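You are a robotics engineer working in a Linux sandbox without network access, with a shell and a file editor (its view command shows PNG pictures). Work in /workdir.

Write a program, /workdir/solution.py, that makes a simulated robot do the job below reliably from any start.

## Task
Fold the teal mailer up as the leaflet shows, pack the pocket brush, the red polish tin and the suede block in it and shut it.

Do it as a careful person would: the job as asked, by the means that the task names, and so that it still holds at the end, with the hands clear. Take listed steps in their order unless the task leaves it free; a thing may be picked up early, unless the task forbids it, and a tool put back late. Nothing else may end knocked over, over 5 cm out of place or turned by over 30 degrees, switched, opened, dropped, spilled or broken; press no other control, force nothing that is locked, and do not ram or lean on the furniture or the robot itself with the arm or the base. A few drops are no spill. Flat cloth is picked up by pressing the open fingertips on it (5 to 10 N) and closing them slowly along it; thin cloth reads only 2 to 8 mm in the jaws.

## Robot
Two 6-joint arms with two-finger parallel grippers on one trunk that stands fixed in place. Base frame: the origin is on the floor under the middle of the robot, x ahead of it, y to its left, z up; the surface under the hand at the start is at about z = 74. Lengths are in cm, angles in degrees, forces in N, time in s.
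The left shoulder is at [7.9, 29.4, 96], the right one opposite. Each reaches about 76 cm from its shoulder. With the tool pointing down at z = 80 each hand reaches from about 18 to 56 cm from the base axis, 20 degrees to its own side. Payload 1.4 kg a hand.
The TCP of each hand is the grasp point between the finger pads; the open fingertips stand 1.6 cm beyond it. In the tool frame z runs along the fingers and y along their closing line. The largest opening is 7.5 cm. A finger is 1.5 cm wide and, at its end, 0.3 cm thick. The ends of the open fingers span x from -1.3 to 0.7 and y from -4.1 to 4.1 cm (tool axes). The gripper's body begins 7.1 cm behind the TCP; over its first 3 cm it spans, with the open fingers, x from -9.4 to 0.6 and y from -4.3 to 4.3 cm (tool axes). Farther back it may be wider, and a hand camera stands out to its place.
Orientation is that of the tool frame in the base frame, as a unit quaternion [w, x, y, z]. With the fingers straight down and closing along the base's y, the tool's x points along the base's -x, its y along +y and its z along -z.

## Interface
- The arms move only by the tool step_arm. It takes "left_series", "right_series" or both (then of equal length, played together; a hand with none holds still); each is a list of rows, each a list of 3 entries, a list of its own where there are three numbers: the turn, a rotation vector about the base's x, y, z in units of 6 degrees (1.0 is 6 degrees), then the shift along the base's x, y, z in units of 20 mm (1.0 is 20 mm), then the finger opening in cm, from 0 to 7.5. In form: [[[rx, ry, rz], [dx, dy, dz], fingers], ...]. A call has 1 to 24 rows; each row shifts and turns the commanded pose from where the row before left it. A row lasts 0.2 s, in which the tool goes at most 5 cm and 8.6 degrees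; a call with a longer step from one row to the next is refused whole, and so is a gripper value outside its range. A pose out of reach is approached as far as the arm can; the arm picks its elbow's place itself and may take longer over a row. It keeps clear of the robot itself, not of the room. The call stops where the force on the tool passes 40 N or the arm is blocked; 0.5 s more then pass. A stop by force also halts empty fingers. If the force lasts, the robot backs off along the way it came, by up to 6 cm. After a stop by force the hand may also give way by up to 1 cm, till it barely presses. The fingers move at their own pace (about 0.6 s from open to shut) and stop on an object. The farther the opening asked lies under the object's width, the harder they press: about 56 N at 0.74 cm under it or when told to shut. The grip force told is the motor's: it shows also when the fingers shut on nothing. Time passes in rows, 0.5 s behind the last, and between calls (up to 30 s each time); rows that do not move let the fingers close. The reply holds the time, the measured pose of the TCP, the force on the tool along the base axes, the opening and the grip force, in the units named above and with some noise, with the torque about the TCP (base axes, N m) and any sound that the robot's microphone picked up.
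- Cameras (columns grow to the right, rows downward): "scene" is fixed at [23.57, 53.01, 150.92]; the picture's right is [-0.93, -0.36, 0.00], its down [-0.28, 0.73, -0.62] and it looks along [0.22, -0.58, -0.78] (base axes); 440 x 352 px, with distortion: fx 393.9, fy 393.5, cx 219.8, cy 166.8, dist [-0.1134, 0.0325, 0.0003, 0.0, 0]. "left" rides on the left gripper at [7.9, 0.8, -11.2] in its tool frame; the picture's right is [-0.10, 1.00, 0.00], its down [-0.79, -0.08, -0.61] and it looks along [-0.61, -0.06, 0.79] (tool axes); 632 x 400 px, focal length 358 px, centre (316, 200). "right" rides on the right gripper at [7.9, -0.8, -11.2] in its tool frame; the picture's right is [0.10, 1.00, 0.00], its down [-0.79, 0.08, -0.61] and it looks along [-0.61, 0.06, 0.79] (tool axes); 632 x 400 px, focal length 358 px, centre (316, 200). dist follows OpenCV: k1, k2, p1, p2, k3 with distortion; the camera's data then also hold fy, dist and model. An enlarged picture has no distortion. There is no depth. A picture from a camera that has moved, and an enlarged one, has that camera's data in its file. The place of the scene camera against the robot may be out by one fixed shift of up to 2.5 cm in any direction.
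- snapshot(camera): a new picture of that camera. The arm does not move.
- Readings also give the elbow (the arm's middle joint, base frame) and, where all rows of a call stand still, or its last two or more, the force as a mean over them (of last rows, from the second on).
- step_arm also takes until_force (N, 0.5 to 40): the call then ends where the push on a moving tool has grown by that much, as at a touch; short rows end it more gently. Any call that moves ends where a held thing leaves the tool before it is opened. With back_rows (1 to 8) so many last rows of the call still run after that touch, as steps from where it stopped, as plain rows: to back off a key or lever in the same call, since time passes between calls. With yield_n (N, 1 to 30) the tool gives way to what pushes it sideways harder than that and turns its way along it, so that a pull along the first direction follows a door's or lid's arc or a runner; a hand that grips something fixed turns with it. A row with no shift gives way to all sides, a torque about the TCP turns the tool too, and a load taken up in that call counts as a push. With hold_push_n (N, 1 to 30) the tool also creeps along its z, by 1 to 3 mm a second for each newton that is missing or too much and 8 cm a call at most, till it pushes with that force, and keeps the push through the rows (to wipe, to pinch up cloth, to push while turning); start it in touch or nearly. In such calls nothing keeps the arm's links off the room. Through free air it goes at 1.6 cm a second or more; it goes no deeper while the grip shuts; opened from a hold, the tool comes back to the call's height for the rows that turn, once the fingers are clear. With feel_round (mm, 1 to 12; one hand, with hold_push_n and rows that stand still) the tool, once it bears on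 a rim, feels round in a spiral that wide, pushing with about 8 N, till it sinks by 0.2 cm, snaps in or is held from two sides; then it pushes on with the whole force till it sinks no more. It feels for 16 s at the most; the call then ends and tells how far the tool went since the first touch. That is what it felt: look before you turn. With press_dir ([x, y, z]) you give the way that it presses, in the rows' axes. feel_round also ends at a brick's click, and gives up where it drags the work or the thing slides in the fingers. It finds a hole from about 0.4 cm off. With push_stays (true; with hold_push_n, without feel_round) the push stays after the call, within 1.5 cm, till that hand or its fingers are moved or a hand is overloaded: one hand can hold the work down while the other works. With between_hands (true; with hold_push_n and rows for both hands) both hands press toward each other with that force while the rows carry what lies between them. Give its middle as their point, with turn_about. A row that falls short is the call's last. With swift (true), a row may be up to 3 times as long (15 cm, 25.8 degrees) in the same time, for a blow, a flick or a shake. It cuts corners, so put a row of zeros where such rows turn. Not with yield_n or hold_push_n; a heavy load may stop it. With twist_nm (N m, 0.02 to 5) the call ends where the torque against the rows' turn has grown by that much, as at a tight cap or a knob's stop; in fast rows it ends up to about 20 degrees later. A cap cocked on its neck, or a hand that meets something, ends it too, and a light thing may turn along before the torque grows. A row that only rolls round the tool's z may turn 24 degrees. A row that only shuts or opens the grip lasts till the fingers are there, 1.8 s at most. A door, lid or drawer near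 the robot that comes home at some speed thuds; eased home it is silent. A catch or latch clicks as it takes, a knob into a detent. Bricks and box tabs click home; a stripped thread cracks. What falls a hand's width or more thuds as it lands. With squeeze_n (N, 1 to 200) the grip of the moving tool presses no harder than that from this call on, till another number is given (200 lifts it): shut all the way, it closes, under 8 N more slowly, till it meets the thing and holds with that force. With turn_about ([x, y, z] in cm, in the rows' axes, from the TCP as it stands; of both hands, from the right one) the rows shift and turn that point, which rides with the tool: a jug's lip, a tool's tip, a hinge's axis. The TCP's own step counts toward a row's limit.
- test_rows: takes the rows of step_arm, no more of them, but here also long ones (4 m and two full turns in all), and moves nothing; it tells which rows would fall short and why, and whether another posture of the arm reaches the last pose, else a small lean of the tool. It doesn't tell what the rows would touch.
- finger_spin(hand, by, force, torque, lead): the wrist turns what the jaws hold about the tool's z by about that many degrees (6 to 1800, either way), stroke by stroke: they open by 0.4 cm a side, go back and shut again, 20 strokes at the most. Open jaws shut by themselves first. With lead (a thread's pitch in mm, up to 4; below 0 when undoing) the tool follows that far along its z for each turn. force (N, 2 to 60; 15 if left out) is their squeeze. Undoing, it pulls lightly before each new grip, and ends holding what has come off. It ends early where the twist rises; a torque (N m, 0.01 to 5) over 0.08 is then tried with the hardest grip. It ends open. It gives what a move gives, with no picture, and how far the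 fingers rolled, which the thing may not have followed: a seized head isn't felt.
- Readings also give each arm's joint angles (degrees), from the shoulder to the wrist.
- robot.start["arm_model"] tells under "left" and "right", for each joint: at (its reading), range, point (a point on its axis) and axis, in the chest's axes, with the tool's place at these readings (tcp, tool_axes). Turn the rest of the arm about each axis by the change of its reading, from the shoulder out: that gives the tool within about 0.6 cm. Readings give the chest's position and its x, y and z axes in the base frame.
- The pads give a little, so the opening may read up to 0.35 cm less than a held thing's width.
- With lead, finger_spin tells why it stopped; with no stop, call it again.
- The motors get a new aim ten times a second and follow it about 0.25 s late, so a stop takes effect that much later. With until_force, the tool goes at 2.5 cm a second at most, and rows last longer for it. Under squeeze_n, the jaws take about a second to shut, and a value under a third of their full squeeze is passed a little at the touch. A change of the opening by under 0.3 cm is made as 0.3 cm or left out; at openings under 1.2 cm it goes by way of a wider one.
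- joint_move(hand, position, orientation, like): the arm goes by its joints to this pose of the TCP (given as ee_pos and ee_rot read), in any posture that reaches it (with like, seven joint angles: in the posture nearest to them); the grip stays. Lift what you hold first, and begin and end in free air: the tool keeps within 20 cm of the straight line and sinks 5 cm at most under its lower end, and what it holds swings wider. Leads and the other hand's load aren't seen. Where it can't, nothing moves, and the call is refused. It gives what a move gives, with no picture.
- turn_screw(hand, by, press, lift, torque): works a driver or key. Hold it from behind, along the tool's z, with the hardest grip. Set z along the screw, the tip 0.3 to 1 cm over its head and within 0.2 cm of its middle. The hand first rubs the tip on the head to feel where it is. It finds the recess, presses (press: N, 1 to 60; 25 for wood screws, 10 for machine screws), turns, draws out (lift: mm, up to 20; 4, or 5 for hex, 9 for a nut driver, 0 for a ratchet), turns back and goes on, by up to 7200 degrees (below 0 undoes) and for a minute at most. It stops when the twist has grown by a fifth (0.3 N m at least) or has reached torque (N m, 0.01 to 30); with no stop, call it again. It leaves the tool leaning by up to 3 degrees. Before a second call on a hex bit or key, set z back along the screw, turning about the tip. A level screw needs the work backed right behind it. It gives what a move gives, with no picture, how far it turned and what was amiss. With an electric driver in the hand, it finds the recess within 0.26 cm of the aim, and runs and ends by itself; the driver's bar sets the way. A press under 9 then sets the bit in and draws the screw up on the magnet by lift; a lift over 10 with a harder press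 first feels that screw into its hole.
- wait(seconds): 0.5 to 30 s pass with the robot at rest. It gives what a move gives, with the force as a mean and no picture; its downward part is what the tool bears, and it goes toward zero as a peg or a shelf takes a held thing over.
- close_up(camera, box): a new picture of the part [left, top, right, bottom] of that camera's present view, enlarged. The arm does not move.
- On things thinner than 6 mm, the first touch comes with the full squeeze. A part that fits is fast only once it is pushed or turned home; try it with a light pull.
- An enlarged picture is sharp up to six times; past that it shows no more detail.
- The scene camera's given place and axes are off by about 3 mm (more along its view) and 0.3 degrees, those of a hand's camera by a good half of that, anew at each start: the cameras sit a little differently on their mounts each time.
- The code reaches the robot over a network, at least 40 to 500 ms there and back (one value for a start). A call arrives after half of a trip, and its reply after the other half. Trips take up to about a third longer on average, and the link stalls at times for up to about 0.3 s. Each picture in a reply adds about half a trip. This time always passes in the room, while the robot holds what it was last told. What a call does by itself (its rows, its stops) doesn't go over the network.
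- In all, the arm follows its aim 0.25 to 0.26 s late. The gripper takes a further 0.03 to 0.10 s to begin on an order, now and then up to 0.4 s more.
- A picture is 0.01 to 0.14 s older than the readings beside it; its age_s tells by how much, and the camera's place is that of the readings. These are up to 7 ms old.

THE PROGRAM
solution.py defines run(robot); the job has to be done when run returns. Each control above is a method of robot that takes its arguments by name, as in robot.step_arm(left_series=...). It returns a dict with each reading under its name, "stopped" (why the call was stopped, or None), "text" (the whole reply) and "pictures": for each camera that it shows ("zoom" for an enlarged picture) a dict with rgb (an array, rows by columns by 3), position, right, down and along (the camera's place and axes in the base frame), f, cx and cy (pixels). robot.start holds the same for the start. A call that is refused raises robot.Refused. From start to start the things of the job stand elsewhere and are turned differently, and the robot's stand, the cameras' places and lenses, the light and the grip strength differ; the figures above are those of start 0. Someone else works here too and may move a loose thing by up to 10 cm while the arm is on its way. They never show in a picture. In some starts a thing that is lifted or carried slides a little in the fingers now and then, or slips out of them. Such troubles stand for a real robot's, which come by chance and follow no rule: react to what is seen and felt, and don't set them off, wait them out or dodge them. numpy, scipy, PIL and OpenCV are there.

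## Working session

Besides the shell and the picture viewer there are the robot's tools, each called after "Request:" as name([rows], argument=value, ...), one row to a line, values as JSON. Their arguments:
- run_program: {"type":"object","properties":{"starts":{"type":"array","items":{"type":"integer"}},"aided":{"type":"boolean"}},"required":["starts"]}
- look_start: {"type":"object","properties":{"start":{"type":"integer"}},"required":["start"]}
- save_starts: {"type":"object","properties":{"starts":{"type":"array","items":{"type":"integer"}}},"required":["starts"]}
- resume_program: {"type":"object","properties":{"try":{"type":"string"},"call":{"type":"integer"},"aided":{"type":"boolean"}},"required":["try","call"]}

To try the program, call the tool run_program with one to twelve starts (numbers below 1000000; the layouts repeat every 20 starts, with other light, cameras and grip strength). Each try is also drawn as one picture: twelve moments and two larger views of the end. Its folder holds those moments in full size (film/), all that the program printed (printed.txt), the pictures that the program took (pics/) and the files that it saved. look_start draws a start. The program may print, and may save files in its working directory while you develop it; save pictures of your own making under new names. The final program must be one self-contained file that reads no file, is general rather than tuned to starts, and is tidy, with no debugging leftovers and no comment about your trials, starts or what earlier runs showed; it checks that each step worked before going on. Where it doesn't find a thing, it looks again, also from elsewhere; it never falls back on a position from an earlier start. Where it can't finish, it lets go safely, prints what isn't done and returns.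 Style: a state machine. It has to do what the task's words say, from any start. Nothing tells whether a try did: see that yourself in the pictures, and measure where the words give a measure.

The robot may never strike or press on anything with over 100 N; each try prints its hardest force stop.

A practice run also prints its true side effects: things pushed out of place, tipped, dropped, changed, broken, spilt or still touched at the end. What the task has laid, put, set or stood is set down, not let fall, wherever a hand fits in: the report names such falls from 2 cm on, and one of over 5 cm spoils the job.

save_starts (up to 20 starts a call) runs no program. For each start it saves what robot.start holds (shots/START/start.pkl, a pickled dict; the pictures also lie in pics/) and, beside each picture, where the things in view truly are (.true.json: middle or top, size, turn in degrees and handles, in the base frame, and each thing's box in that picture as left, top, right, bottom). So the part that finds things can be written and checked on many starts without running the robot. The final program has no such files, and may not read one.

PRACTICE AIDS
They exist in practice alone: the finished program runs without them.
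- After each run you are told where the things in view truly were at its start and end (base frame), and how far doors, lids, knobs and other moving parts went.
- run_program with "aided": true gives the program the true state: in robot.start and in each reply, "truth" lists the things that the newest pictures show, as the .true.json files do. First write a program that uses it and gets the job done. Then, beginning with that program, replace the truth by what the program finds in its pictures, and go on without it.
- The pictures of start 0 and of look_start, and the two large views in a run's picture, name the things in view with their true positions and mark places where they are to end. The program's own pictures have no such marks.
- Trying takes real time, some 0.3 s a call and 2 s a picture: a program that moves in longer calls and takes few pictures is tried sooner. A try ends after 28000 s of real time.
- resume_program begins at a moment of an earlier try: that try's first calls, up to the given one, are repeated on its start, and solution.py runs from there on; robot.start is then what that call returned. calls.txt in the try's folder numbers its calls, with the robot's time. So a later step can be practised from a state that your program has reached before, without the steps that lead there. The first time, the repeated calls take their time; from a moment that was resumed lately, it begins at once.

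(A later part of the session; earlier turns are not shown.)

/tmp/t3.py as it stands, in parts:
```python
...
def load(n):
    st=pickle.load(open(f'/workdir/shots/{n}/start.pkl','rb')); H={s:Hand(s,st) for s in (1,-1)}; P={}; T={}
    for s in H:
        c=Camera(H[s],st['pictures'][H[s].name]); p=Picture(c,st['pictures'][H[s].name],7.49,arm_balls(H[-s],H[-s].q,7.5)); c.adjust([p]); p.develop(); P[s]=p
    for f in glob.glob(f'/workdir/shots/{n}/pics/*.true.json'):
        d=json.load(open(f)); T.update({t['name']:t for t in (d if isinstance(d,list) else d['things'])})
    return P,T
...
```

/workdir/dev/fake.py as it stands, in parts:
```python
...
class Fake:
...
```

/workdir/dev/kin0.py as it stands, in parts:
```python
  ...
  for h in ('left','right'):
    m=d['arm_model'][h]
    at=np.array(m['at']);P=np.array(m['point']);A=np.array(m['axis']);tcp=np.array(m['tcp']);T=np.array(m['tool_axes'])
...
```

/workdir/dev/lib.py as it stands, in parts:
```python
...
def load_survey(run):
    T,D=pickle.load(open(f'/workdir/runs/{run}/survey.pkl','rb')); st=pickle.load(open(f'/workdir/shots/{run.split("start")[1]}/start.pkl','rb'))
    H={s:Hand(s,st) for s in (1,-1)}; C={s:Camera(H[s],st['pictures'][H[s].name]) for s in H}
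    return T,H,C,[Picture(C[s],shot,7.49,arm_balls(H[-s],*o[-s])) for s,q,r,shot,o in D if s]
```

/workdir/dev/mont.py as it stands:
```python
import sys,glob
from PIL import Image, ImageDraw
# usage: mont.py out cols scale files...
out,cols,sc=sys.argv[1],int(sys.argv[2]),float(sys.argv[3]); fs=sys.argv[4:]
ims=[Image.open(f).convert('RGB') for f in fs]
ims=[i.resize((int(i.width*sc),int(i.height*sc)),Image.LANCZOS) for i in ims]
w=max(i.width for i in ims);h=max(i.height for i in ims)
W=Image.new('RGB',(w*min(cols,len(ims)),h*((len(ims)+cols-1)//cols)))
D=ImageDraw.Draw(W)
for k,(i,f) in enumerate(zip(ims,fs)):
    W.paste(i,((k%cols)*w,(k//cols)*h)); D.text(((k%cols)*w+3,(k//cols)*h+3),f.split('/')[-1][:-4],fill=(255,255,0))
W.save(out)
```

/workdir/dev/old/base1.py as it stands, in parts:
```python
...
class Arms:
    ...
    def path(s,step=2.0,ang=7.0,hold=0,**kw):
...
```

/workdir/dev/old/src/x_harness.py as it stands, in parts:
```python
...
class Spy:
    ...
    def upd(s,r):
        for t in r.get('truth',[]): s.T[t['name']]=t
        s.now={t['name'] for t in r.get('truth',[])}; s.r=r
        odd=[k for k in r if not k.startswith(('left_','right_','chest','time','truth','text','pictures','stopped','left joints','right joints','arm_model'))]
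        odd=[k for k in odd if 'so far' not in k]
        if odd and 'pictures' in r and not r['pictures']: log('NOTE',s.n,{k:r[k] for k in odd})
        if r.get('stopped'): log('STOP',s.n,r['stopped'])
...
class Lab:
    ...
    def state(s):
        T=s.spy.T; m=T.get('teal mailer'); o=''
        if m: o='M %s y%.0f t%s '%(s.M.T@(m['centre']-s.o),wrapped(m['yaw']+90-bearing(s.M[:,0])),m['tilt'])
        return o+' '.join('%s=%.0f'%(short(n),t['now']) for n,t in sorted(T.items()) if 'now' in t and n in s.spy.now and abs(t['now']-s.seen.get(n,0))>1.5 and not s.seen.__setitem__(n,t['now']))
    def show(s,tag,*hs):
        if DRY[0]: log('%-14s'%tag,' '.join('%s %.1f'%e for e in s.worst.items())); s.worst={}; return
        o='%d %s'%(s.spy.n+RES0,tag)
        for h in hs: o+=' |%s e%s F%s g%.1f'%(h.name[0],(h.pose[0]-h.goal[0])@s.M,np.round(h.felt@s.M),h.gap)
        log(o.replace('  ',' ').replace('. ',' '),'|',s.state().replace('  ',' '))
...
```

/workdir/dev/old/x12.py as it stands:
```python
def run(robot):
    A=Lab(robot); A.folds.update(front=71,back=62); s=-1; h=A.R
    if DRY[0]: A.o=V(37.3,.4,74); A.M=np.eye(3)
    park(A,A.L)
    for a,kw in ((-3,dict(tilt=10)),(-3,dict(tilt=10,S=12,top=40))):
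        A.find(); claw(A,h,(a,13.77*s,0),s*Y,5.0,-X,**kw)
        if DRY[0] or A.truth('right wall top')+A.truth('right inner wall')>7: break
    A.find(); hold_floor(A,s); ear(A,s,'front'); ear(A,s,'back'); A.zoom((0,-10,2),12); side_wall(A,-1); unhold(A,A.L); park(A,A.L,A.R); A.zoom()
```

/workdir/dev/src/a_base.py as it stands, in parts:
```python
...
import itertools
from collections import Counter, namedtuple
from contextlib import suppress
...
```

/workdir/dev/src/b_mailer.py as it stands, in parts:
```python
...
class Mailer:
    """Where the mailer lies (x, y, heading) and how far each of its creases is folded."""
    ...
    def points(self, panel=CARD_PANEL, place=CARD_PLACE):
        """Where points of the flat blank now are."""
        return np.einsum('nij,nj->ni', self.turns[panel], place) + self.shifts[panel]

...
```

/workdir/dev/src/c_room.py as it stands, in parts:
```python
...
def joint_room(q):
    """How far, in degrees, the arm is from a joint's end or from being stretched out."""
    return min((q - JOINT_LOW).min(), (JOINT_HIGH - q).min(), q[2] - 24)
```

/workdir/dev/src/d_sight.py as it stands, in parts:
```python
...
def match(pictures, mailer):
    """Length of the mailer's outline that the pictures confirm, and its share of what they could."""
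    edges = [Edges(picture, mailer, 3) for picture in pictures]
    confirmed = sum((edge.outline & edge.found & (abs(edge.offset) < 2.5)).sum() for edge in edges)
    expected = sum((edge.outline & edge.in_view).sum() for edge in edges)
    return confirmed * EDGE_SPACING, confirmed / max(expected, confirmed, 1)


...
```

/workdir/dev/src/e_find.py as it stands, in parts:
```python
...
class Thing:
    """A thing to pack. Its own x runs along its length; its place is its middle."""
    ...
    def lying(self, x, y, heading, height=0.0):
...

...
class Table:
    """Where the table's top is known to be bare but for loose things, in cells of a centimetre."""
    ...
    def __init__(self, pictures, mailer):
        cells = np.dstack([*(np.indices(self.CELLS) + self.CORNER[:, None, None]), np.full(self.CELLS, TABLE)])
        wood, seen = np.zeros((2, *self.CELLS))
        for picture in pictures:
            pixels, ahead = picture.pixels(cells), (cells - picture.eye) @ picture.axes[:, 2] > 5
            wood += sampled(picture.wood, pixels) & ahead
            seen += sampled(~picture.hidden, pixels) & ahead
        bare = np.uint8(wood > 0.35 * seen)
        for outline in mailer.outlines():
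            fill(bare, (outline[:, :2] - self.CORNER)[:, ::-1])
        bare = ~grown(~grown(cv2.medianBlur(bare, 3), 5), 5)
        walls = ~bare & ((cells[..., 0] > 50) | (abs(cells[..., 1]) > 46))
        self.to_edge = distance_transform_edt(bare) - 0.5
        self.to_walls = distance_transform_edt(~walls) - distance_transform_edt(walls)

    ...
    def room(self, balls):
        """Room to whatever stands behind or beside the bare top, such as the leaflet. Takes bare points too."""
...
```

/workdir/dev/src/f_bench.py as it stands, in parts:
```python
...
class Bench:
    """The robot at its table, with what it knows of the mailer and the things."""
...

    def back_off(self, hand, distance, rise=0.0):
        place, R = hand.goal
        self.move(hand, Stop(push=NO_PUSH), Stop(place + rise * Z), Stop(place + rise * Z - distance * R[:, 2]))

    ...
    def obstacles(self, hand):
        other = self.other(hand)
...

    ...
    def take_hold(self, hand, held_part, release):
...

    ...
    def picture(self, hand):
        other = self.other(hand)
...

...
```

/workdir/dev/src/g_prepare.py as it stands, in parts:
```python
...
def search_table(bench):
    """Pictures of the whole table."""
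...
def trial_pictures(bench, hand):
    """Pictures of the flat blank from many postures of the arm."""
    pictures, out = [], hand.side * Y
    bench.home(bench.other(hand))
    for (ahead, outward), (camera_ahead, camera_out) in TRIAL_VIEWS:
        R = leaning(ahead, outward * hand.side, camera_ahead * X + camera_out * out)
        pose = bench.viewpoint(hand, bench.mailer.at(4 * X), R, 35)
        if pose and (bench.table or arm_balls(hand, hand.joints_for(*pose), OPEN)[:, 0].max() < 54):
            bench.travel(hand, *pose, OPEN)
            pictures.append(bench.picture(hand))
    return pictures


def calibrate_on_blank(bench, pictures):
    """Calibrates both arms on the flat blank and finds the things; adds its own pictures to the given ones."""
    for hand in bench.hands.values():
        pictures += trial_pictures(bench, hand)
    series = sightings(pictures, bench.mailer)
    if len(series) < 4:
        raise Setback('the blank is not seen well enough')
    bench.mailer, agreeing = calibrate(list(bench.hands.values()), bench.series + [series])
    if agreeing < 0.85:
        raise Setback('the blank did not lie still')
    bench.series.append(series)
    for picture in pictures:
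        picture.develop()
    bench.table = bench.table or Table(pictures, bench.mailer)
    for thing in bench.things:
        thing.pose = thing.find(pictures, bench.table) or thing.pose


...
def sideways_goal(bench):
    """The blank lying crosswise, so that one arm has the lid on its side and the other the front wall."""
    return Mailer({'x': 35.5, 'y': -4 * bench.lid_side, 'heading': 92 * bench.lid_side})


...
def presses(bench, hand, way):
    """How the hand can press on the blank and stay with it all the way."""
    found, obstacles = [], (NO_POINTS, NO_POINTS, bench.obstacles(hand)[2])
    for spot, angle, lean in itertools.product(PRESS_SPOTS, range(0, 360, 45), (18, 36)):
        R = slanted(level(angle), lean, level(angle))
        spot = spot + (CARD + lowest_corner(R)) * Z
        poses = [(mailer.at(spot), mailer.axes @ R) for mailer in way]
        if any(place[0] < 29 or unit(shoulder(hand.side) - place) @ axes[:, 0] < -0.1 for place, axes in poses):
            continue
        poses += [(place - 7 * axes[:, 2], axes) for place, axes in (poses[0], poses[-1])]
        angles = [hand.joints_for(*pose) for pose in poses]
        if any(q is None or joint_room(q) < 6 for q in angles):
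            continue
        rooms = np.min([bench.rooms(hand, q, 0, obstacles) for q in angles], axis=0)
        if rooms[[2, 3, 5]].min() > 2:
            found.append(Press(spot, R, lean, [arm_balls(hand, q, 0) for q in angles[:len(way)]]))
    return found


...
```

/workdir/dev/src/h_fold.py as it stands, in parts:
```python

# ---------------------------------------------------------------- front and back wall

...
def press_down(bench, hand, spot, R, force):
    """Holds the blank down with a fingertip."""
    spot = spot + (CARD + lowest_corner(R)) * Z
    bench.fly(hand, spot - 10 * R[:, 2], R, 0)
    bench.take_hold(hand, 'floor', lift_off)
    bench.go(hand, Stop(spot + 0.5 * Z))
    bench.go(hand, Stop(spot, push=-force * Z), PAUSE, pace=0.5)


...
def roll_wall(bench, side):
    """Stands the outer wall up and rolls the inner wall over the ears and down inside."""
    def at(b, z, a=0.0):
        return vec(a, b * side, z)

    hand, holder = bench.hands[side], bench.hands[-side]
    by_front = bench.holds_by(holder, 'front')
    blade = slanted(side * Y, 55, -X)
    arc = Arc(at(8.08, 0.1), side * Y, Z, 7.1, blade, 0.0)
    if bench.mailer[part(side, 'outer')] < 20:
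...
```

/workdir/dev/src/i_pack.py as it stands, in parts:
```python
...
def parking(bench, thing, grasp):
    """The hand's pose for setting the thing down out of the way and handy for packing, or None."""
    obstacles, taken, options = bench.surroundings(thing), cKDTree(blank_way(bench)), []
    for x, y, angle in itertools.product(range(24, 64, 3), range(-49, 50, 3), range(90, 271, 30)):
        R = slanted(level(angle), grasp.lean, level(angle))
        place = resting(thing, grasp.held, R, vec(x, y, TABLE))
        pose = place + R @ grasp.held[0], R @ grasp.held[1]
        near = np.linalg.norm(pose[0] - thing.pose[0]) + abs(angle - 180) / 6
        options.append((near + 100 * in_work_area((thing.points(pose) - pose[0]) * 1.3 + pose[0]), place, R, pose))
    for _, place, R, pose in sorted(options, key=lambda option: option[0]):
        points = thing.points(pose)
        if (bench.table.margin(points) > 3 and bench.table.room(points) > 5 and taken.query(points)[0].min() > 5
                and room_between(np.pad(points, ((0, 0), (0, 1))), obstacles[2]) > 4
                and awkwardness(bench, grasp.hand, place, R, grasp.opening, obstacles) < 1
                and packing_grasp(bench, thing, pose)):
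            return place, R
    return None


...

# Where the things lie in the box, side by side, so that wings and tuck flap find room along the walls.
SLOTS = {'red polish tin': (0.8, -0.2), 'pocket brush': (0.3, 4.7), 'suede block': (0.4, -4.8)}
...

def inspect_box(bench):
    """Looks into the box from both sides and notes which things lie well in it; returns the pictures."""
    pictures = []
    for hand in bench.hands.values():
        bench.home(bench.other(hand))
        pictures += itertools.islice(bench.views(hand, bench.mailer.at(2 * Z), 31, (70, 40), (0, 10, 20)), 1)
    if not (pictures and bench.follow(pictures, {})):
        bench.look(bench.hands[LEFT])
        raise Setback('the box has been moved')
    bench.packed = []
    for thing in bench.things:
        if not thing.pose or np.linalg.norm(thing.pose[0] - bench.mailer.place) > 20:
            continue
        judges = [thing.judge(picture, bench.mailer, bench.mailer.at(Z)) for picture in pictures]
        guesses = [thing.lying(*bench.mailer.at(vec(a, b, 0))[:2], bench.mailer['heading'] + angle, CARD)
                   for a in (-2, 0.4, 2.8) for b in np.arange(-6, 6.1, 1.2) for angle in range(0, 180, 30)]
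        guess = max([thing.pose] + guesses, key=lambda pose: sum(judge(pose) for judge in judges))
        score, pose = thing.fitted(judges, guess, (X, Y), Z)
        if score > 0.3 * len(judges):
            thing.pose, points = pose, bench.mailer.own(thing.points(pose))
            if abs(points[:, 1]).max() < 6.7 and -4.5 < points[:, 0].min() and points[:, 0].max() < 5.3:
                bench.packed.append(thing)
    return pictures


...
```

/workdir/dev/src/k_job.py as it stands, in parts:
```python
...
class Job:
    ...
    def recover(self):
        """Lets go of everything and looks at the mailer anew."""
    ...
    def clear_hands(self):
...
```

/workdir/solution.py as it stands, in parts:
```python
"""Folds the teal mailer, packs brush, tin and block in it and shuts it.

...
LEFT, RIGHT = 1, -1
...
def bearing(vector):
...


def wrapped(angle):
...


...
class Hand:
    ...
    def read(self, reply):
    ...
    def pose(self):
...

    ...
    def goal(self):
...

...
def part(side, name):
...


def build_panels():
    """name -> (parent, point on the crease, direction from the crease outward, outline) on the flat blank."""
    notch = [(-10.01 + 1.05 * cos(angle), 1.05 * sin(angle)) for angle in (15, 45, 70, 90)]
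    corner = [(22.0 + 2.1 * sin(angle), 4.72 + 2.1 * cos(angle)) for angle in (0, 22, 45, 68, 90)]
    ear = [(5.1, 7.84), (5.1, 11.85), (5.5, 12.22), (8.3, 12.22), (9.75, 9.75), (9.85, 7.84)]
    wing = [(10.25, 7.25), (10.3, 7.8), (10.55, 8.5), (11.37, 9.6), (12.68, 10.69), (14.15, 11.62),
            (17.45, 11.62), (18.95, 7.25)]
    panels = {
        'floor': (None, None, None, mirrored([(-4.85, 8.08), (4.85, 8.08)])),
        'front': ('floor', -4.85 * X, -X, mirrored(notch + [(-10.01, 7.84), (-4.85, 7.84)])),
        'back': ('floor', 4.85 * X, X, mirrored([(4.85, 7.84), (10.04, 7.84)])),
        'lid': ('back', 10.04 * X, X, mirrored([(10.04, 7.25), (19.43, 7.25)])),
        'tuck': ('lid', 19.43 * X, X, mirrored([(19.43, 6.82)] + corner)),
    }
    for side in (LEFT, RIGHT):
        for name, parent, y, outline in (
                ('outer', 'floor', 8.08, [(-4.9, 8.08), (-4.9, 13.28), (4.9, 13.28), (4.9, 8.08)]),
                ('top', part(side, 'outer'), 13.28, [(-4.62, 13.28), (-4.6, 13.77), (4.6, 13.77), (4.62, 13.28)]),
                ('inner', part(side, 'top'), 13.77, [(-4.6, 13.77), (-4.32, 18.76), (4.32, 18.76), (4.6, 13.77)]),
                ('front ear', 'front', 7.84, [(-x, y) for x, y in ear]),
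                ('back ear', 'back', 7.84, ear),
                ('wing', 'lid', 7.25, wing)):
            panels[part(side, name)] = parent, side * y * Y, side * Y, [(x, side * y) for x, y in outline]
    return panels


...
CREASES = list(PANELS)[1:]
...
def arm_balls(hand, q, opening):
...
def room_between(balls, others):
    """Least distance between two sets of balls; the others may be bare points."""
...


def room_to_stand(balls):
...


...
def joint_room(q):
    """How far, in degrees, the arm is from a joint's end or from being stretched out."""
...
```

```bash
cd /workdir; cat > dev/src/z_dev.py <<'EOF'


# ======== development harness (not part of the final program)
import sys, time, pickle, io, zlib, base64, types, traceback
np.set_printoptions(precision=1, suppress=True, linewidth=200)
_G = globals(); _LOG = open('log.txt', 'w'); _TR = open('trace.txt', 'w'); _SPY = [None]; _JOB = [None]
def log(*a):
    s = ' '.join(map(str, a)); n = _SPY[0].n if _SPY[0] else 0
    for f in (_LOG, _TR): f.write(f'{n} {s}\n'); f.flush()
def trace(s): _TR.write(f'{_SPY[0].n}   {s}\n'); _TR.flush()
def print(*a): log('PRINT', *a)
TRUE_NAME = {'front': 'front wall', 'back': 'back wall', 'lid': 'lid', 'tuck': 'tuck flap'}
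for _s in (1, -1):
    for _a, _b in (('outer', 'outer wall'), ('top', 'wall top'), ('inner', 'inner wall'), ('front ear',) * 2, ('back ear',) * 2, ('wing', 'lid wing')):
        TRUE_NAME[part(_s, _a)] = part(_s, _b)
def short(n): return ''.join(w[0] for w in n.split()).upper()
def tidy(v): return str(np.round(v, 1)).replace('  ', ' ').replace('[ ', '[').replace('. ', ' ').replace('.]', ']').replace('  ', ' ').replace('-0 ', '0 ')
class Spy:
    def __init__(s, robot):
        s.robot = robot; s.start = robot.start; s.Refused = robot.Refused; s.T = {}; s.n = RES0; s.time = 0; s.seen = {}; s.upd(robot.start)
    def upd(s, r):
        for t in r.get('truth', []): s.T[t['name']] = t
        s.now = {t['name'] for t in r.get('truth', [])}; s.time = r.get('time', s.time)
        odd = {k: r[k] for k in r if not k.startswith(('left_', 'right_', 'chest', 'time', 'truth', 'text', 'pictures', 'stopped', 'left joints', 'right joints', 'arm_model')) and 'so far' not in k}
        if odd and not r.get('pictures'): log('NOTE', str(odd)[:200])
        if r.get('stopped'): log('STOP', r['stopped'])
    def __getattr__(s, k):
        def f(**kw):
            s.n += 1; r = getattr(s.robot, k)(**kw); s.upd(r); return r
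        return f
    def mailer(s):
        m = s.T.get('teal mailer')
        return m and {'x': m['centre'][0], 'y': m['centre'][1], 'heading': m['yaw'] + 90, **{k: s.T['teal mailer ' + v]['now'] for k, v in TRUE_NAME.items() if 'teal mailer ' + v in s.now}}
    def changes(s):
        t = s.mailer(); o = []
        if not t: return ''
        m = s.T['teal mailer']; p = np.array([*m['centre'], t['heading'], m['tilt']], float); p[2] -= 74
        if (abs(p - s.seen.get('M', 0)) > [.15, .15, .15, 1.2, 1.2]).any(): s.seen['M'] = p; o.append('M' + tidy(p))
        for k in CREASES:
            if k in t and abs(t[k] - s.seen.get(k, 0)) > 1.5: s.seen[k] = t[k]; o.append('%s=%.0f' % (short(k), t[k]))
        for n, u in s.T.items():
            if not n.startswith('teal') and 'centre' in u:
                p = np.array([*u['centre'], u['yaw'] + 90, u.get('tilt', 0)], float)
                if (abs(p - s.seen.get(n, 0)) > [.2, .2, .15, 3, 3]).any(): s.seen[n] = p; o.append(n.split()[-1] + tidy(p))
        return ' '.join(o)
class _P(pickle.Pickler):
    def persistent_id(s, o):
        if isinstance(o, Spy): return ('spy',)
        if isinstance(o, (type, types.FunctionType)) and _G.get(o.__name__) is o and not o.__module__.startswith(('numpy', 'scipy', 'collections')): return ('g', o.__name__)
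        if isinstance(o, types.FunctionType) and '<locals>' in o.__qualname__:
            return ('fn', o.__qualname__, dict(zip(o.__code__.co_freevars, [c.cell_contents for c in o.__closure__ or ()])))
class _U(pickle.Unpickler):
    def persistent_load(s, p):
        if p[0] == 'spy': return _SPY[0]
        if p[0] == 'g': return _G[p[1]]
        outer, _, inner = p[1].split('.'); code = next(c for c in _ORIG.get(outer, _G[outer]).__code__.co_consts if getattr(c, 'co_name', 0) == inner)
        return types.FunctionType(code, _G, inner, None, tuple(types.CellType(p[2][n]) for n in code.co_freevars))
_ORIG = {}
def dumps(o): b = io.BytesIO(); _P(b, 4).dump(o); return zlib.compress(b.getvalue(), 1)
def loads(b): return _U(io.BytesIO(zlib.decompress(b))).load()
def hook(owner, name):
    def deco(f):
        orig = owner[name] if isinstance(owner, dict) else getattr(owner, name)
        def g(*a, **k): return f(orig, *a, **k)
        g.__name__ = name; g.__qualname__ = name
        if isinstance(owner, dict): _ORIG[name] = orig; owner[name] = g
        else: setattr(owner, name, g)
    return deco
def caller():
    f = sys._getframe(2)
    while f.f_code.co_name in ('g', '_', 'move', 'go', 'play', 'fly', 'travel', 'sweep', 'home', 'views', 'release', 'back_off', 'look', 'check'): last = f.f_code.co_name; f = f.f_back
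    return f'{f.f_code.co_name}:{f.f_lineno - f.f_code.co_firstlineno}' + ('' if last in ('go', 'move', 'g') else '/' + last)
@hook(Body, 'play')
def _(orig, self, ways, **kw):
    try: return orig(self, ways, **kw)
    finally:
        m = _JOB[0].bench.mailer; M = m.axes if m else np.eye(3)
        trace(caller() + ''.join(' |%s e%s F%s g%.1f' % (h.name[0], tidy((h.pose[0] - h.goal[0]) @ M), tidy(np.round(h.felt @ M)), h.gap) for h in ways) + ' | ' + _SPY[0].changes())
@hook(Bench, 'picture')
def _(orig, self, hand):
    p = orig(self, hand); p.n = _SPY[0].n; return p
def light(ps): return [(p.n, p.camera, p.q, p.gap, p.other_arm) for p in ps]
_SEEN = open('seen.pkl', 'wb')
def record(*a): pickle.dump(dumps(a), _SEEN); _SEEN.flush()
@hook(Bench, 'follow')
def _(orig, self, pictures, ranges):
    before = self.mailer; t0 = time.process_time(); ok = orig(self, pictures, ranges); t = _SPY[0].mailer(); m = self.mailer
    record('follow', _SPY[0].n, light(pictures), before.values, ranges, self.locked, m.values, t)
    o = ' '.join('%s=%.0f' % (short(k), m[k]) + ('(%.0f)' % t[k] if t and k in t else '') for k in CREASES if k in ranges or t and k in t and abs(t[k] - m[k]) > 4)
    d = ' d' + tidy([m['x'] - t['x'], m['y'] - t['y'], wrapped(m['heading'] - t['heading'])]) if t else ''
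    log(' saw' if ok else ' MISS', caller(), tidy([m['x'], m['y'], m['heading']]) + d, o, 'm%.0f/%.2f' % match(pictures, m), '%.1fs' % (time.process_time() - t0)); return ok
def things_line(bench):
    o = []
    for t in bench.things:
        u = next((v for n, v in _SPY[0].T.items() if n.split()[-1] == t.name.split()[-1]), None)
        if not t.pose: o.append(t.name.split()[-1] + '?'); continue
        p = np.r_[t.pose[0][:2], bearing(t.pose[1][:, 0])]
        o.append(t.name.split()[-1] + tidy(p) + ('*' if t in bench.packed else '') + ('d' + tidy([*(p[:2] - u['centre'][:2]), 0 if t.round else (p[2] - u['yaw']) % 180 - 90]) if u else ''))
    return ' '.join(o)
for _n in ('locate', 'inspect_box', 'calibrate_on_blank'):
    @hook(_G, _n)
    def _(orig, bench, *a, _n=_n):
        try: return orig(bench, *a)
        finally: log(' ' + _n, things_line(bench), *([tidy(h.errors[:6]) for h in bench.hands.values()] if _n[0] == 'c' else []))
@hook(_G, 'pick_up')
def _(orig, bench, thing, g, *a):
    log(' pick', thing.name, g.hand.name, 'cost %.1f lean %.0f out %.0f open %.1f' % (g.cost, g.lean, bearing(g.R[:, 0]), g.opening)); return orig(bench, thing, g, *a)
def run(robot):
    spy = _SPY[0] = Spy(robot); job = _JOB[0] = loads(base64.b64decode(RESUMED)) if RESUMED else Job(spy); points = open('points.pkl', 'wb')
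    if RESUMED: exec(AFTER_RESUME, _G, {'job': job, 'bench': job.bench})
    try:
        while job.state:
            try:
                pickle.dump((spy.n, dumps(job)), points); points.flush(); log('STATE', job.state.__name__, 't=%.0f' % spy.time, 'upset' * job.upset)
                if job.state.__name__ == STOP_AT or spy.n > MAX_CALLS: return
                if job.upset: job.recover()
                job.state = job.state()
            except Setback as setback:
                log('SETBACK', setback, [f.name for f in traceback.extract_tb(sys.exc_info()[2]) if f.name not in ('g', '_')][1:]); job.upset = True
                if job.tries['recover'] >= MAX_RECOVER: return
        log('DONE', 't=%.0f' % spy.time, spy.mailer() and {short(k): round(v) for k, v in spy.mailer().items()})
    except GiveUp as reason:
        log('GIVEUP', reason); job.clear_hands()
    except Exception:
        log('CRASH', traceback.format_exc()[-900:])
EOF
cat > dev/b.sh <<'EOF'
#!/bin/bash
# [RES="067 123"] [STOP=state] [REC=n] [MAXC=n] [AFTER="python"] dev/b.sh   -> solution.py with harness;  dev/b.sh final -> plain
cd /workdir
if [ "$1" = final ]; then cat dev/src/[a-w]_*.py > solution.py; else
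(cat dev/src/[a-w]_*.py dev/src/z_dev.py; python3 - $RES <<'P'
import sys,glob,pickle,base64,os
a=sys.argv[1:]; R=None; n=0
if a:
    f=open(glob.glob('runs/%s_*/points.pkl'%a[0])[0],'rb')
    while 1:
        n,b=pickle.load(f)
        if n==int(a[1]): break
    R=base64.b64encode(b)
E=os.environ.get
print('RESUMED=%r; RES0=%d; STOP_AT=%r; MAX_RECOVER=%s; MAX_CALLS=%s; AFTER_RESUME=%r'%(R,n,E('STOP'),E('REC',6),E('MAXC',1500),E('AFTER','')))
P
) > solution.py; fi; python3 -c "import ast;ast.parse(open('solution.py').read())"
EOF
cat > dev/dry.py <<'EOF'
# offline dry run: dev/dry.py layouts...
import sys,os,time; sys.path.insert(0,'/workdir/dev'); from fake import Fake
os.makedirs('/tmp/dry',exist_ok=True); os.chdir('/tmp/dry')
RESUMED=None;RES0=0;STOP_AT=os.environ.get('STOP');MAX_RECOVER=2;MAX_CALLS=2000
exec(open('/workdir/dev/lib.py').read()); exec(compile(open('/workdir/dev/src/z_dev.py').read(),'z_dev','exec'))
def fake_table(n):
    t=Table.__new__(Table); c=np.indices(t.CELLS)+t.CORNER[:,None,None]; far=max(56,max(u['centre'][0] for u in _SPY[0].T.values() if not u['name'].startswith('teal'))+6)
    bare=(c[0]>18)&(c[1]>-47)&(c[1]<(60 if n==5 else 50))&(c[0]<85)&~((c[0]>far)&(abs(c[1]-LEAF.get(n,0))<19)); walls=~bare&((c[0]>50)|(abs(c[1])>46))
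    t.to_edge=distance_transform_edt(bare)-.5; t.to_walls=distance_transform_edt(~walls)-distance_transform_edt(walls); return t
LEAF={}
def survey(bench):
    search_table(bench); t=_SPY[0].T['teal mailer']; bench.mailer=Mailer({'x':t['centre'][0],'y':t['centre'][1],'heading':t['yaw']+90}); bench.table=fake_table(N)
    rng=np.random.default_rng(N+int(os.environ.get('SEED',0)))
    for h in bench.hands.values(): h.errors=rng.normal(size=15)*ERROR_SPREADS*.8
    for th in bench.things:
        u=next((v for n,v in _SPY[0].T.items() if n.split()[-1]==th.name.split()[-1]),None)
        th.pose=th.lying(*u['centre'][:2],u['yaw']+90) if u else th.lying(60,-30,0)
    calibrate_on_blank(bench,[]); bench.lid_side=LEFT if wrapped(bench.mailer['heading'])>0 else RIGHT
def calibrate_on_blank(bench,p): log('trial views',[len(trial_pictures(bench,h)) for h in bench.hands.values()])
class Pic: n=0
Bench.picture=lambda s,h:Pic(); Bench.follow=lambda s,p,r:True
Thing.judge=lambda s,*a:(lambda pose:1.); Thing.fitted=lambda s,j,pose,*a:(len(j)*1.,pose); Thing.find=lambda s,p,t:s.pose if p else None
Thing.shows_in=lambda *a:True
_ib=_ORIG['inspect_box']
def inspect_box(bench):
    P=[t.pose for t in bench.things]; r=_ib(bench); log('inspect',len(r),things_line(bench)); return r
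WORST={}
@hook(Body,'play')
def _(orig,self,ways,**kw):
    b=_JOB[0].bench; tag=caller()
    for i in range(max(map(len,ways.values()))):
        S={h:arm_balls(h,*(ways[h][min(i,len(ways[h])-1)][:2] if h in ways else (h.aim,h.opening))) for h in self.hands.values()}
        c={'hands':room_between(*S.values())}
        for h in ways:
            c.update(stand=room_to_stand(S[h]),joint=joint_room(ways[h][min(i,len(ways[h])-1)][0])/3,walls=b.table.room(S[h]) if b.table else 9)
            if not any(k in tag for k in ('pick_up','set_down','let_go','pack','drag')): c['things']=room_between(S[h],b.obstacles(h)[2])
        for k,v in c.items():
            if v<1.0 and v<WORST.get((tag.split(':')[0],k),9): WORST[tag.split(':')[0],k]=v
    r=orig(self,ways,**kw)
    for h in ways: h.q=h.aim.copy(); h.gap=max(h.gap,2.)
    return r
for N in map(int,sys.argv[1:]):
    WORST.clear(); f=Fake(N); t0=time.time(); _LOG=open(f'log{N}.txt','w'); run(f); L=open(f'log{N}.txt').read().splitlines()
    sys.stdout.write(f"{N}: calls {_SPY[0].n} rows {f.rows} cpu {time.time()-t0:.0f} shoves {_JOB[0].tries['shove the blank']} picks {sum(' pick' in l for l in L)} "+' '.join('%s.%s=%.1f'%(*k,v) for k,v in WORST.items())+'\n')
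    for l in L:
        if any(k in l for k in ('SETBACK','GIVEUP')): sys.stdout.write('    '+l[:200]+'\n')
    if any('CRASH' in l for l in L): sys.stdout.write('\n'.join(L[-9:])+'\n'); break
EOF
chmod +x dev/b.sh; timeout 500 python3 dev/dry.py 9
```

```text
9: calls 333 rows 3592 cpu 8 shoves 2 picks 2 set_down.joint=-0.2 let_go.joint=-1.6 roll_wall.hands=-0.5 lock_wall.hands=0.1 search_table.walls=-0.1
    270 SETBACK the red polish tin is not in sight ['pack_things', 'locate']
    301 SETBACK the red polish tin is not in sight ['pack_things', 'locate']
    333 SETBACK the red polish tin is not in sight ['pack_things', 'locate']
```

```bash
cd /workdir; grep -v ' saw' /tmp/dry/log9.txt | cut -c1-170 | head -50
```

```text
0 STATE find_mailer t=0 
22 trial views [8, 8]
22 STATE clear_way t=0 
23  locate tin[65.1 -39.6 102 ]d[0 0 0] brush[53.4 19.4 80 ]d[0 0 0] block[43.8 -28.6 142 ]d[0 0 0]
23  pick pocket brush left cost 0.5 lean 20 out 80 open 5.6
34  locate tin[65.1 -39.6 102 ]d[0 0 0] brush[63 20 150]d[9.6 0.6 70 ] block[43.8 -28.6 142 ]d[0 0 0]
35 STATE clear_way t=0 
36  locate tin[65.1 -39.6 102 ]d[0 0 0] brush[63 20 150]d[9.6 0.6 70 ] block[43.8 -28.6 142 ]d[0 0 0]
36  pick suede block right cost 0.5 lean 20 out 142 open 5.2
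47  locate tin[65.1 -39.6 102 ]d[0 0 0] brush[63 20 150]d[9.6 0.6 70 ] block[45 -37 -180]d[1.2 -8.4 38 ]
49 STATE clear_way t=0 
49 STATE turn_blank t=0 
58 STATE turn_blank t=0 
64 STATE turn_blank t=0 
82 trial views [8, 8]
82 STATE clear_way t=0 
82 STATE loosen_creases t=0 
90 STATE loosen_creases t=0 
103 STATE loosen_creases t=0 
103 STATE raise_walls t=0 
123 STATE raise_walls t=0 
133 STATE raise_walls t=0 
133 STATE fold_ears t=0 
154 STATE fold_ears t=0 
161 STATE fold_ears t=0 
182 STATE fold_ears t=0 
189 STATE fold_ears t=0 
189 STATE lock_side_walls t=0 
213 STATE fold_ears t=0 
213 STATE lock_side_walls t=0 
241 STATE fold_ears t=0 
241 STATE lock_side_walls t=0 
241 STATE pack_things t=0 
246 inspect 2 tin[65.1 -39.6 102 ]d[0 0 0] brush[63 20 150]d[9.6 0.6 70 ] block[45 -37 -180]d[1.2 -8.4 38 ]
270  locate tin[65.1 -39.6 102 ]d[0 0 0] brush[63 20 150]d[9.6 0.6 70 ] block[45 -37 -180]d[1.2 -8.4 38 ]
270 SETBACK the red polish tin is not in sight ['pack_things', 'locate']
270 STATE pack_things t=0 upset
277 inspect 2 tin[65.1 -39.6 102 ]d[0 0 0] brush[63 20 150]d[9.6 0.6 70 ] block[45 -37 -180]d[1.2 -8.4 38 ]
301  locate tin[65.1 -39.6 102 ]d[0 0 0] brush[63 20 150]d[9.6 0.6 70 ] block[45 -37 -180]d[1.2 -8.4 38 ]
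301 SETBACK the red polish tin is not in sight ['pack_things', 'locate']
301 STATE pack_things t=0 upset
309 inspect 2 tin[65.1 -39.6 102 ]d[0 0 0] brush[63 20 150]d[9.6 0.6 70 ] block[45 -37 -180]d[1.2 -8.4 38 ]
333  locate tin[65.1 -39.6 102 ]d[0 0 0] brush[63 20 150]d[9.6 0.6 70 ] block[45 -37 -180]d[1.2 -8.4 38 ]
333 SETBACK the red polish tin is not in sight ['pack_things', 'locate']
```

```bash
cd /workdir; python3 - <<'EOF'
def sub(f,a,b):
    s=open(f).read(); assert s.count(a)==1,(f,a,s.count(a)); open(f,'w').write(s.replace(a,b))
d='/workdir/dev/src/'
sub(d+'c_room.py','q[2] - 24)','(q[2] - 22) / 2.5)')
sub(d+'i_pack.py','obstacles) < 1\n','obstacles) < 0.4\n')
EOF
python3 dev/mont.py view/a.png 5 0.72 $(for i in 0 1 2 3 4 5 6 7 8 9 10 11 12 13 14 15 16 17 18 19; do ls shots/$i/pics/*scene.png | head -1; done)
```

```text
(no output)
```

View /workdir/view/a.png

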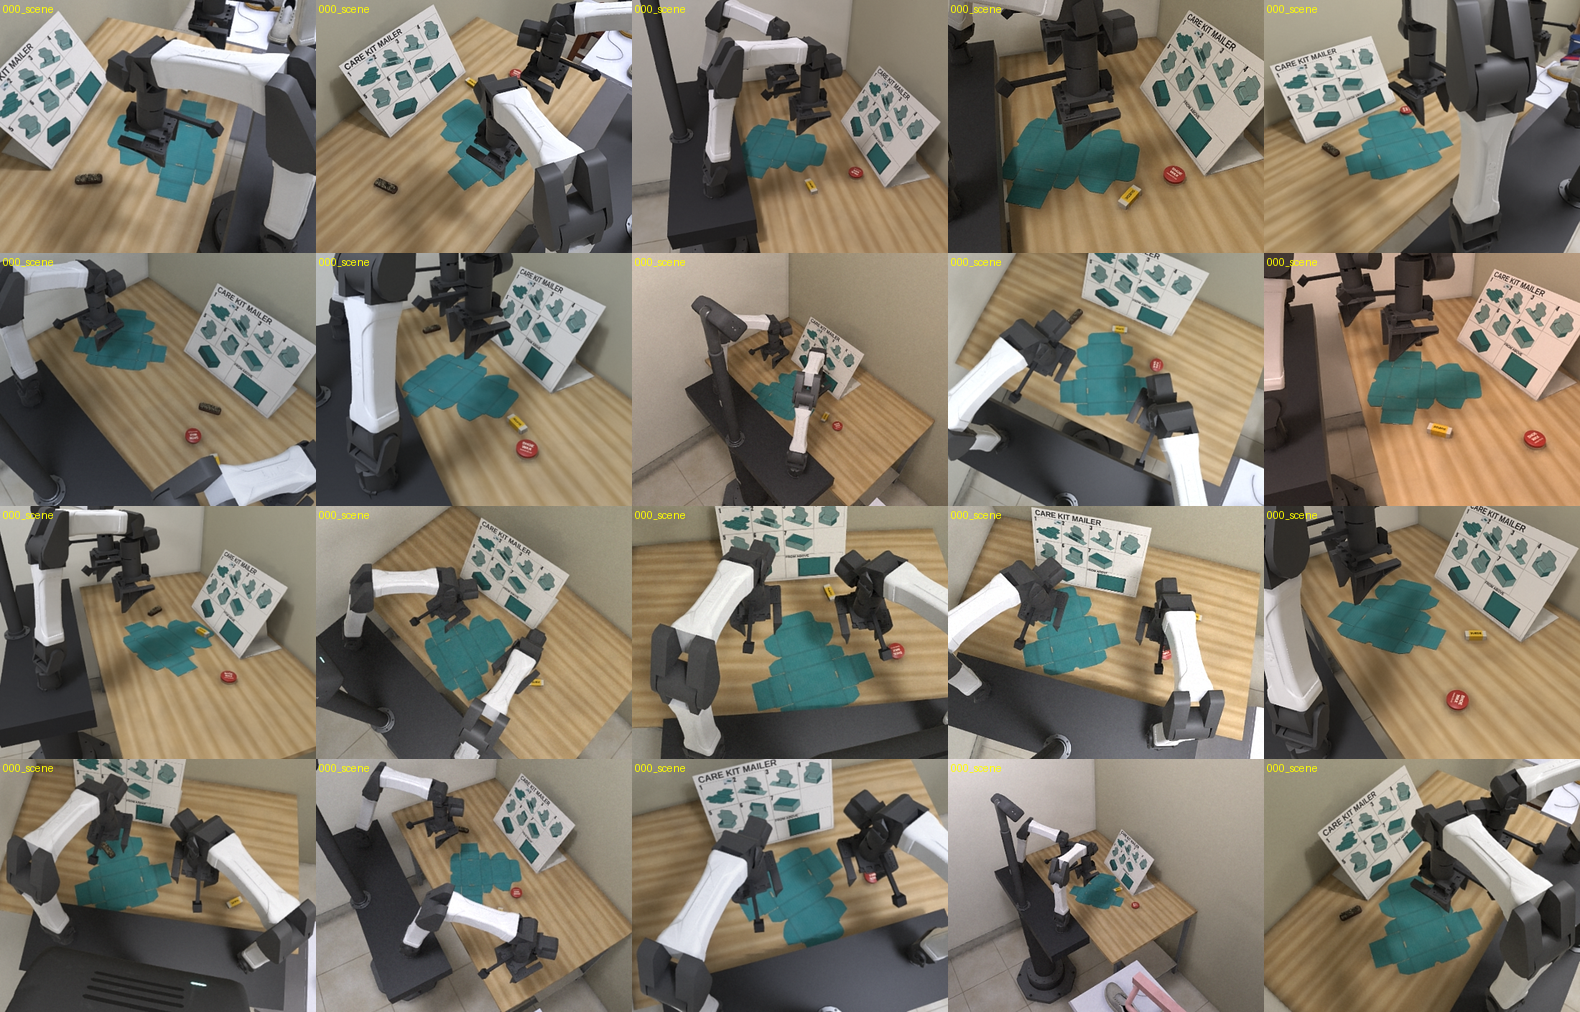

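```bash
cd /workdir; cat > dev/ed.py <<'EOF'
def sub(f,a,b,n=1):
    f='/workdir/dev/'+(f if '/' in f or f.endswith('.py') else 'src/'+[x for x in __import__('os').listdir('/workdir/dev/src') if x.startswith(f+'_')][0])
    s=open(f).read(); assert s.count(a)==n,(f,a,s.count(a)); open(f,'w').write(s.replace(a,b))
EOF
python3 - <<'EOF'
exec(open('/workdir/dev/ed.py').read())
sub('e',"walls = ~bare & ((cells[..., 0] > 50) | (abs(cells[..., 1]) > 46))","walls = np.where(abs(cells[..., 1]) < 43, ~bare & (cells[..., 0] > 50), distance_transform_edt(~bare) > 10)")
sub('dry.py',"walls=~bare&((c[0]>50)|(abs(c[1])>46))","walls=np.where(abs(c[1])<43,~bare&(c[0]>50),distance_transform_edt(~bare)>10)")
sub('dry.py',"far=max(56,max(u['centre'][0] for u in _SPY[0].T.values() if not u['name'].startswith('teal'))+6)","far=max(57,max([u['centre'][0]+6 for u in _SPY[0].T.values() if not u['name'].startswith('teal') and abs(u['centre'][1])<22]+[_JOB[0].bench.mailer.points()[:,0].max()+3]))")
EOF
timeout 550 python3 dev/dry.py $(seq 0 19)
```

```text
0: calls 369 rows 4092 cpu 10 shoves 2 picks 6 push_ear.walls=0.2 roll_wall.hands=-0.5 lock_wall.hands=0.0 hold_wall.things=0.6 slip_off.things=0.8
1: calls 340 rows 3783 cpu 8 shoves 2 picks 4 fold_ears.joint=0.4 roll_wall.hands=0.2 lock_wall.hands=0.8 inspect_box.joint=0.8 hold_wall.things=0.6 slip_off.things=0.8 clear_hands.joint=0.3
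2: calls 350 rows 3866 cpu 9 shoves 2 picks 5 push_ear.walls=-3.9 roll_wall.hands=0.8 hold_wall.things=0.6 slip_off.things=0.8 fold_tuck.walls=-1.1 clear_hands.joint=0.3
3: calls 363 rows 3952 cpu 10 shoves 2 picks 6 push_ear.walls=-3.9 fold_ears.joint=0.4 hold_wall.things=0.6 slip_off.things=0.8 pinch_wing.walls=0.5 slip_off.walls=0.5 fold_tuck.walls=-2.5 clear_hands.joint=0.3
4: calls 356 rows 3889 cpu 10 shoves 3 picks 5 roll_wall.hands=-0.2 lock_wall.hands=0.3 inspect_box.joint=0.9 hold_wall.things=0.6 slip_off.things=0.8
5: calls 375 rows 4160 cpu 15 shoves 3 picks 7 let_go.hands=0.8 set_down.hands=1.0 slip_off.joint=1.0 fold_ears.joint=0.7 roll_wall.hands=0.3 lock_wall.hands=0.9 inspect_box.joint=0.7 hold_wall.things=0.6 slip_off.things=0.8
6: calls 347 rows 3820 cpu 9 shoves 1 picks 5 push_ear.walls=-3.9 roll_wall.hands=0.1 lock_wall.hands=0.7 hold_wall.things=0.6 slip_off.things=0.8 fold_tuck.walls=-0.5
7: calls 353 rows 3932 cpu 10 shoves 2 picks 5 shove_blank.hands=-2.0 slip_off.joint=0.3 push_ear.walls=-0.9 fold_ears.joint=0.7 roll_wall.hands=-1.1 lock_wall.hands=-0.5 hold_wall.things=0.6 slip_off.things=0.8 clear_hands.joint=0.5
8: calls 353 rows 3916 cpu 9 shoves 2 picks 5 fold_ears.joint=0.9 roll_wall.hands=-0.4 lock_wall.hands=0.2 inspect_box.joint=0.7 pack.joint=-0.1 hold_wall.things=0.6 slip_off.things=0.8 clear_hands.joint=0.9
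9: calls 354 rows 3895 cpu 9 shoves 2 picks 5 roll_wall.hands=-0.5 lock_wall.hands=0.1 hold_wall.things=0.6 slip_off.things=0.8
10: calls 353 rows 3913 cpu 9 shoves 2 picks 5 roll_wall.hands=0.3 lock_wall.hands=0.8 hold_wall.things=0.6 slip_off.things=0.8
11: calls 367 rows 3988 cpu 10 shoves 2 picks 6 push_ear.walls=-0.9 fold_ears.joint=1.0 roll_wall.hands=0.4 inspect_box.joint=0.9 hold_wall.things=0.6 slip_off.things=0.8
12: calls 363 rows 3956 cpu 10 shoves 2 picks 6 push_ear.walls=0.5 roll_wall.hands=0.3 lock_wall.hands=0.9 hold_wall.things=0.6 slip_off.things=0.8
13: calls 364 rows 4023 cpu 9 shoves 2 picks 6 push_ear.walls=-3.9 roll_wall.hands=0.7 hold_wall.things=0.6 slip_off.things=0.8 fold_tuck.walls=0.6
14: calls 369 rows 4043 cpu 8 shoves 2 picks 6 roll_wall.hands=0.5 inspect_box.joint=0.4 hold_wall.things=0.6 slip_off.things=0.8 clear_hands.joint=0.3
15: calls 369 rows 4057 cpu 10 shoves 3 picks 6 push_ear.walls=-3.9 fold_ears.joint=0.8 roll_wall.hands=0.7 hold_wall.things=0.6 pinch_wing.walls=0.7 slip_off.things=0.8 hold_lid.walls=0.8 slip_off.walls=0.7 fold_tuck.walls=-2.1 clear_hands.joint=0.3
16: calls 363 rows 3969 cpu 9 shoves 2 picks 6 roll_wall.hands=0.7 hold_wall.things=0.6 slip_off.things=0.8
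17: calls 370 rows 4026 cpu 10 shoves 2 picks 6 push_ear.walls=-3.9 roll_wall.hands=0.0 lock_wall.hands=0.6 hold_wall.things=0.6 slip_off.things=0.8 fold_tuck.walls=-1.8 clear_hands.joint=0.3
18: calls 353 rows 3885 cpu 8 shoves 2 picks 5 fold_ears.joint=0.7 roll_wall.hands=-0.4 lock_wall.hands=0.2 hold_wall.things=0.6 slip_off.things=0.8 clear_hands.joint=0.6
19: calls 358 rows 3995 cpu 10 shoves 3 picks 5 slip_off.joint=0.3 push_ear.walls=-0.2 fold_ears.joint=0.9 roll_wall.hands=0.0 lock_wall.hands=0.6 hold_wall.things=0.6 slip_off.things=0.8
```

```bash
cd /workdir; python3 - <<'EOF'
exec(open('/workdir/dev/ed.py').read())
sub('g',"found.append(Press(spot, R, lean, [arm_balls(hand, q, 0) for q in angles[:len(way)]]))","found.append(Press(spot, R, lean, [arm_balls(hand, q, 0) for q in angles]))")
sub('g','''        pictures.append(bench.picture(hand))
    planned = bench.mailer
''','''        bench.take_hold(hand, 'floor', lift_off)
        pictures.append(bench.picture(hand))
    planned, bench.holds = bench.mailer, {}
''')
EOF
timeout 550 python3 dev/dry.py 7 | cut -c1-200; REC=3 dev/b.sh
```

```text
7: calls 352 rows 3901 cpu 9 shoves 2 picks 5 slip_off.joint=0.3 push_ear.walls=-0.9 fold_ears.joint=0.7 roll_wall.hands=-1.1 lock_wall.hands=-0.5 hold_wall.things=0.6 slip_off.things=0.8 clear_hands.
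```

Request:
run_program(starts=[9], aided=true)

```text
start 9: the program ran to its end; ended at 425 s after 220 calls; force stops 0; side effects: none; picture: runs/067_start9/film.png
truly, at the start (base frame, cm): teal mailer middle [41.1, -4.5, 74.1], turned -112.0 degrees; pocket brush middle [53.4, 19.4, 75.0], turned -10.0 degrees; teal mailer inside top [41.5, -4.6, 74.2], turned -112.0 degrees; red polish tin middle [65.1, -39.6, 74.9], turned 12.0 degrees; suede block middle [43.8, -28.6, 74.9], turned 52.0 degrees; teal mailer front wall middle [34.3, -1.7, 74.1], turned to 0.0 degrees (shut 90.0, open 0.0); teal mailer right inner wall middle [34.9, -19.5, 74.1], turned to -0.0 degrees (shut 90.0, open 0.0); teal mailer left front ear middle [38.2, 7.5, 74.1], turned to -0.0 degrees (shut 90.0, open 0.0); teal mailer right wall top middle [36.0, -17.0, 74.1], turned to -0.0 degrees (shut 90.0, open 0.0); teal mailer right outer wall middle [37.0, -14.4, 74.1], turned to -0.0 degrees (shut 90.0, open 0.0); teal mailer right front ear middle [30.6, -10.9, 74.1], turned to -0.0 degrees (shut 90.0, open 0.0); teal mailer right back ear middle [44.1, -16.4, 74.1], turned to 0.0 degrees (shut 90.0, open 0.0); teal mailer left outer wall middle [45.2, 5.4, 74.1], turned to -0.0 degrees (shut 90.0, open 0.0); teal mailer left wall top middle [46.3, 8.0, 74.1], turned to -0.0 degrees (shut 90.0, open 0.0); teal mailer right lid wing middle [51.4, -18.6, 74.1], turned to 0.0 degrees (shut 90.0, open 0.0); teal mailer left inner wall middle [47.3, 10.6, 74.1], turned to -0.0 degrees (shut 90.0, open 0.0)
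truly, at the end (base frame, cm): teal mailer middle [35.6, 2.5, 75.6], turned -179.0 degrees; teal mailer inside top [35.6, 2.1, 75.6], turned -179.0 degrees; red polish tin middle [65.1, -39.6, 74.9], turned 12.0 degrees; suede block middle [45.3, -36.8, 74.9], turned 90.0 degrees; teal mailer tuck flap middle [36.0, -19.0, 74.1], turned to 0.3 degrees (shut 90.0, open 0.0); teal mailer front wall middle [35.4, 9.3, 78.4], turned to 11.4 degrees (shut 90.0, open 0.0); teal mailer right front ear middle [25.5, 9.0, 78.4], turned to 0.0 degrees (shut 90.0, open 0.0); teal mailer lid middle [35.9, -12.0, 74.1], turned to 0.0 degrees (shut 90.0, open 0.0); teal mailer right lid wing middle [26.7, -12.3, 74.1], turned to 0.1 degrees (shut 90.0, open 0.0); teal mailer left front ear middle [45.3, 9.4, 78.4], turned to 0.0 degrees (shut 90.0, open 0.0); teal mailer left lid wing middle [45.0, -12.0, 74.1], turned to 0.2 degrees (shut 90.0, open 0.0); teal mailer back wall middle [35.7, -4.7, 74.1], turned to 18.4 degrees (shut 90.0, open 0.0); teal mailer right back ear middle [25.8, -4.7, 74.1], turned to 0.1 degrees (shut 90.0, open 0.0); teal mailer right outer wall middle [24.9, 2.3, 75.6], turned to 0.1 degrees (shut 90.0, open 0.0); teal mailer right wall top middle [22.0, 2.2, 75.6], turned to -0.0 degrees (shut 90.0, open 0.0); teal mailer left back ear middle [45.6, -4.3, 74.1], turned to 0.2 degrees (shut 90.0, open 0.0)
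truly, parts that move: teal mailer front wall turns from 90 (shut) to 0 (open) degrees: 0 at the start, 0 to 19.7 on the way, 11.4 at the end; teal mailer right inner wall turns from 90 (shut) to 0 (open) degrees: -0 at the start, -0 to -0 on the way, -0 at the end; teal mailer left front ear turns from 90 (shut) to 0 (open) degrees: -0 at the start, -0.1 to -0 on the way, 0 at the end; teal mailer right wall top turns from 90 (shut) to 0 (open) degrees: -0 at the start, -0 to -0 on the way, -0 at the end; teal mailer right outer wall turns from 90 (shut) to 0 (open) degrees: -0 at the start, -0 to 0.1 on the way, 0.1 at the end; teal mailer right front ear turns from 90 (shut) to 0 (open) degrees: -0 at the start, -0 to -0 on the way, 0 at the end; teal mailer right back ear turns from 90 (shut) to 0 (open) degrees: 0 at the start, 0 to 0.1 on the way, 0.1 at the end; teal mailer left outer wall turns from 90 (shut) to 0 (open) degrees: -0 at the start, -0 to 0.5 on the way, 0.5 at the end
```

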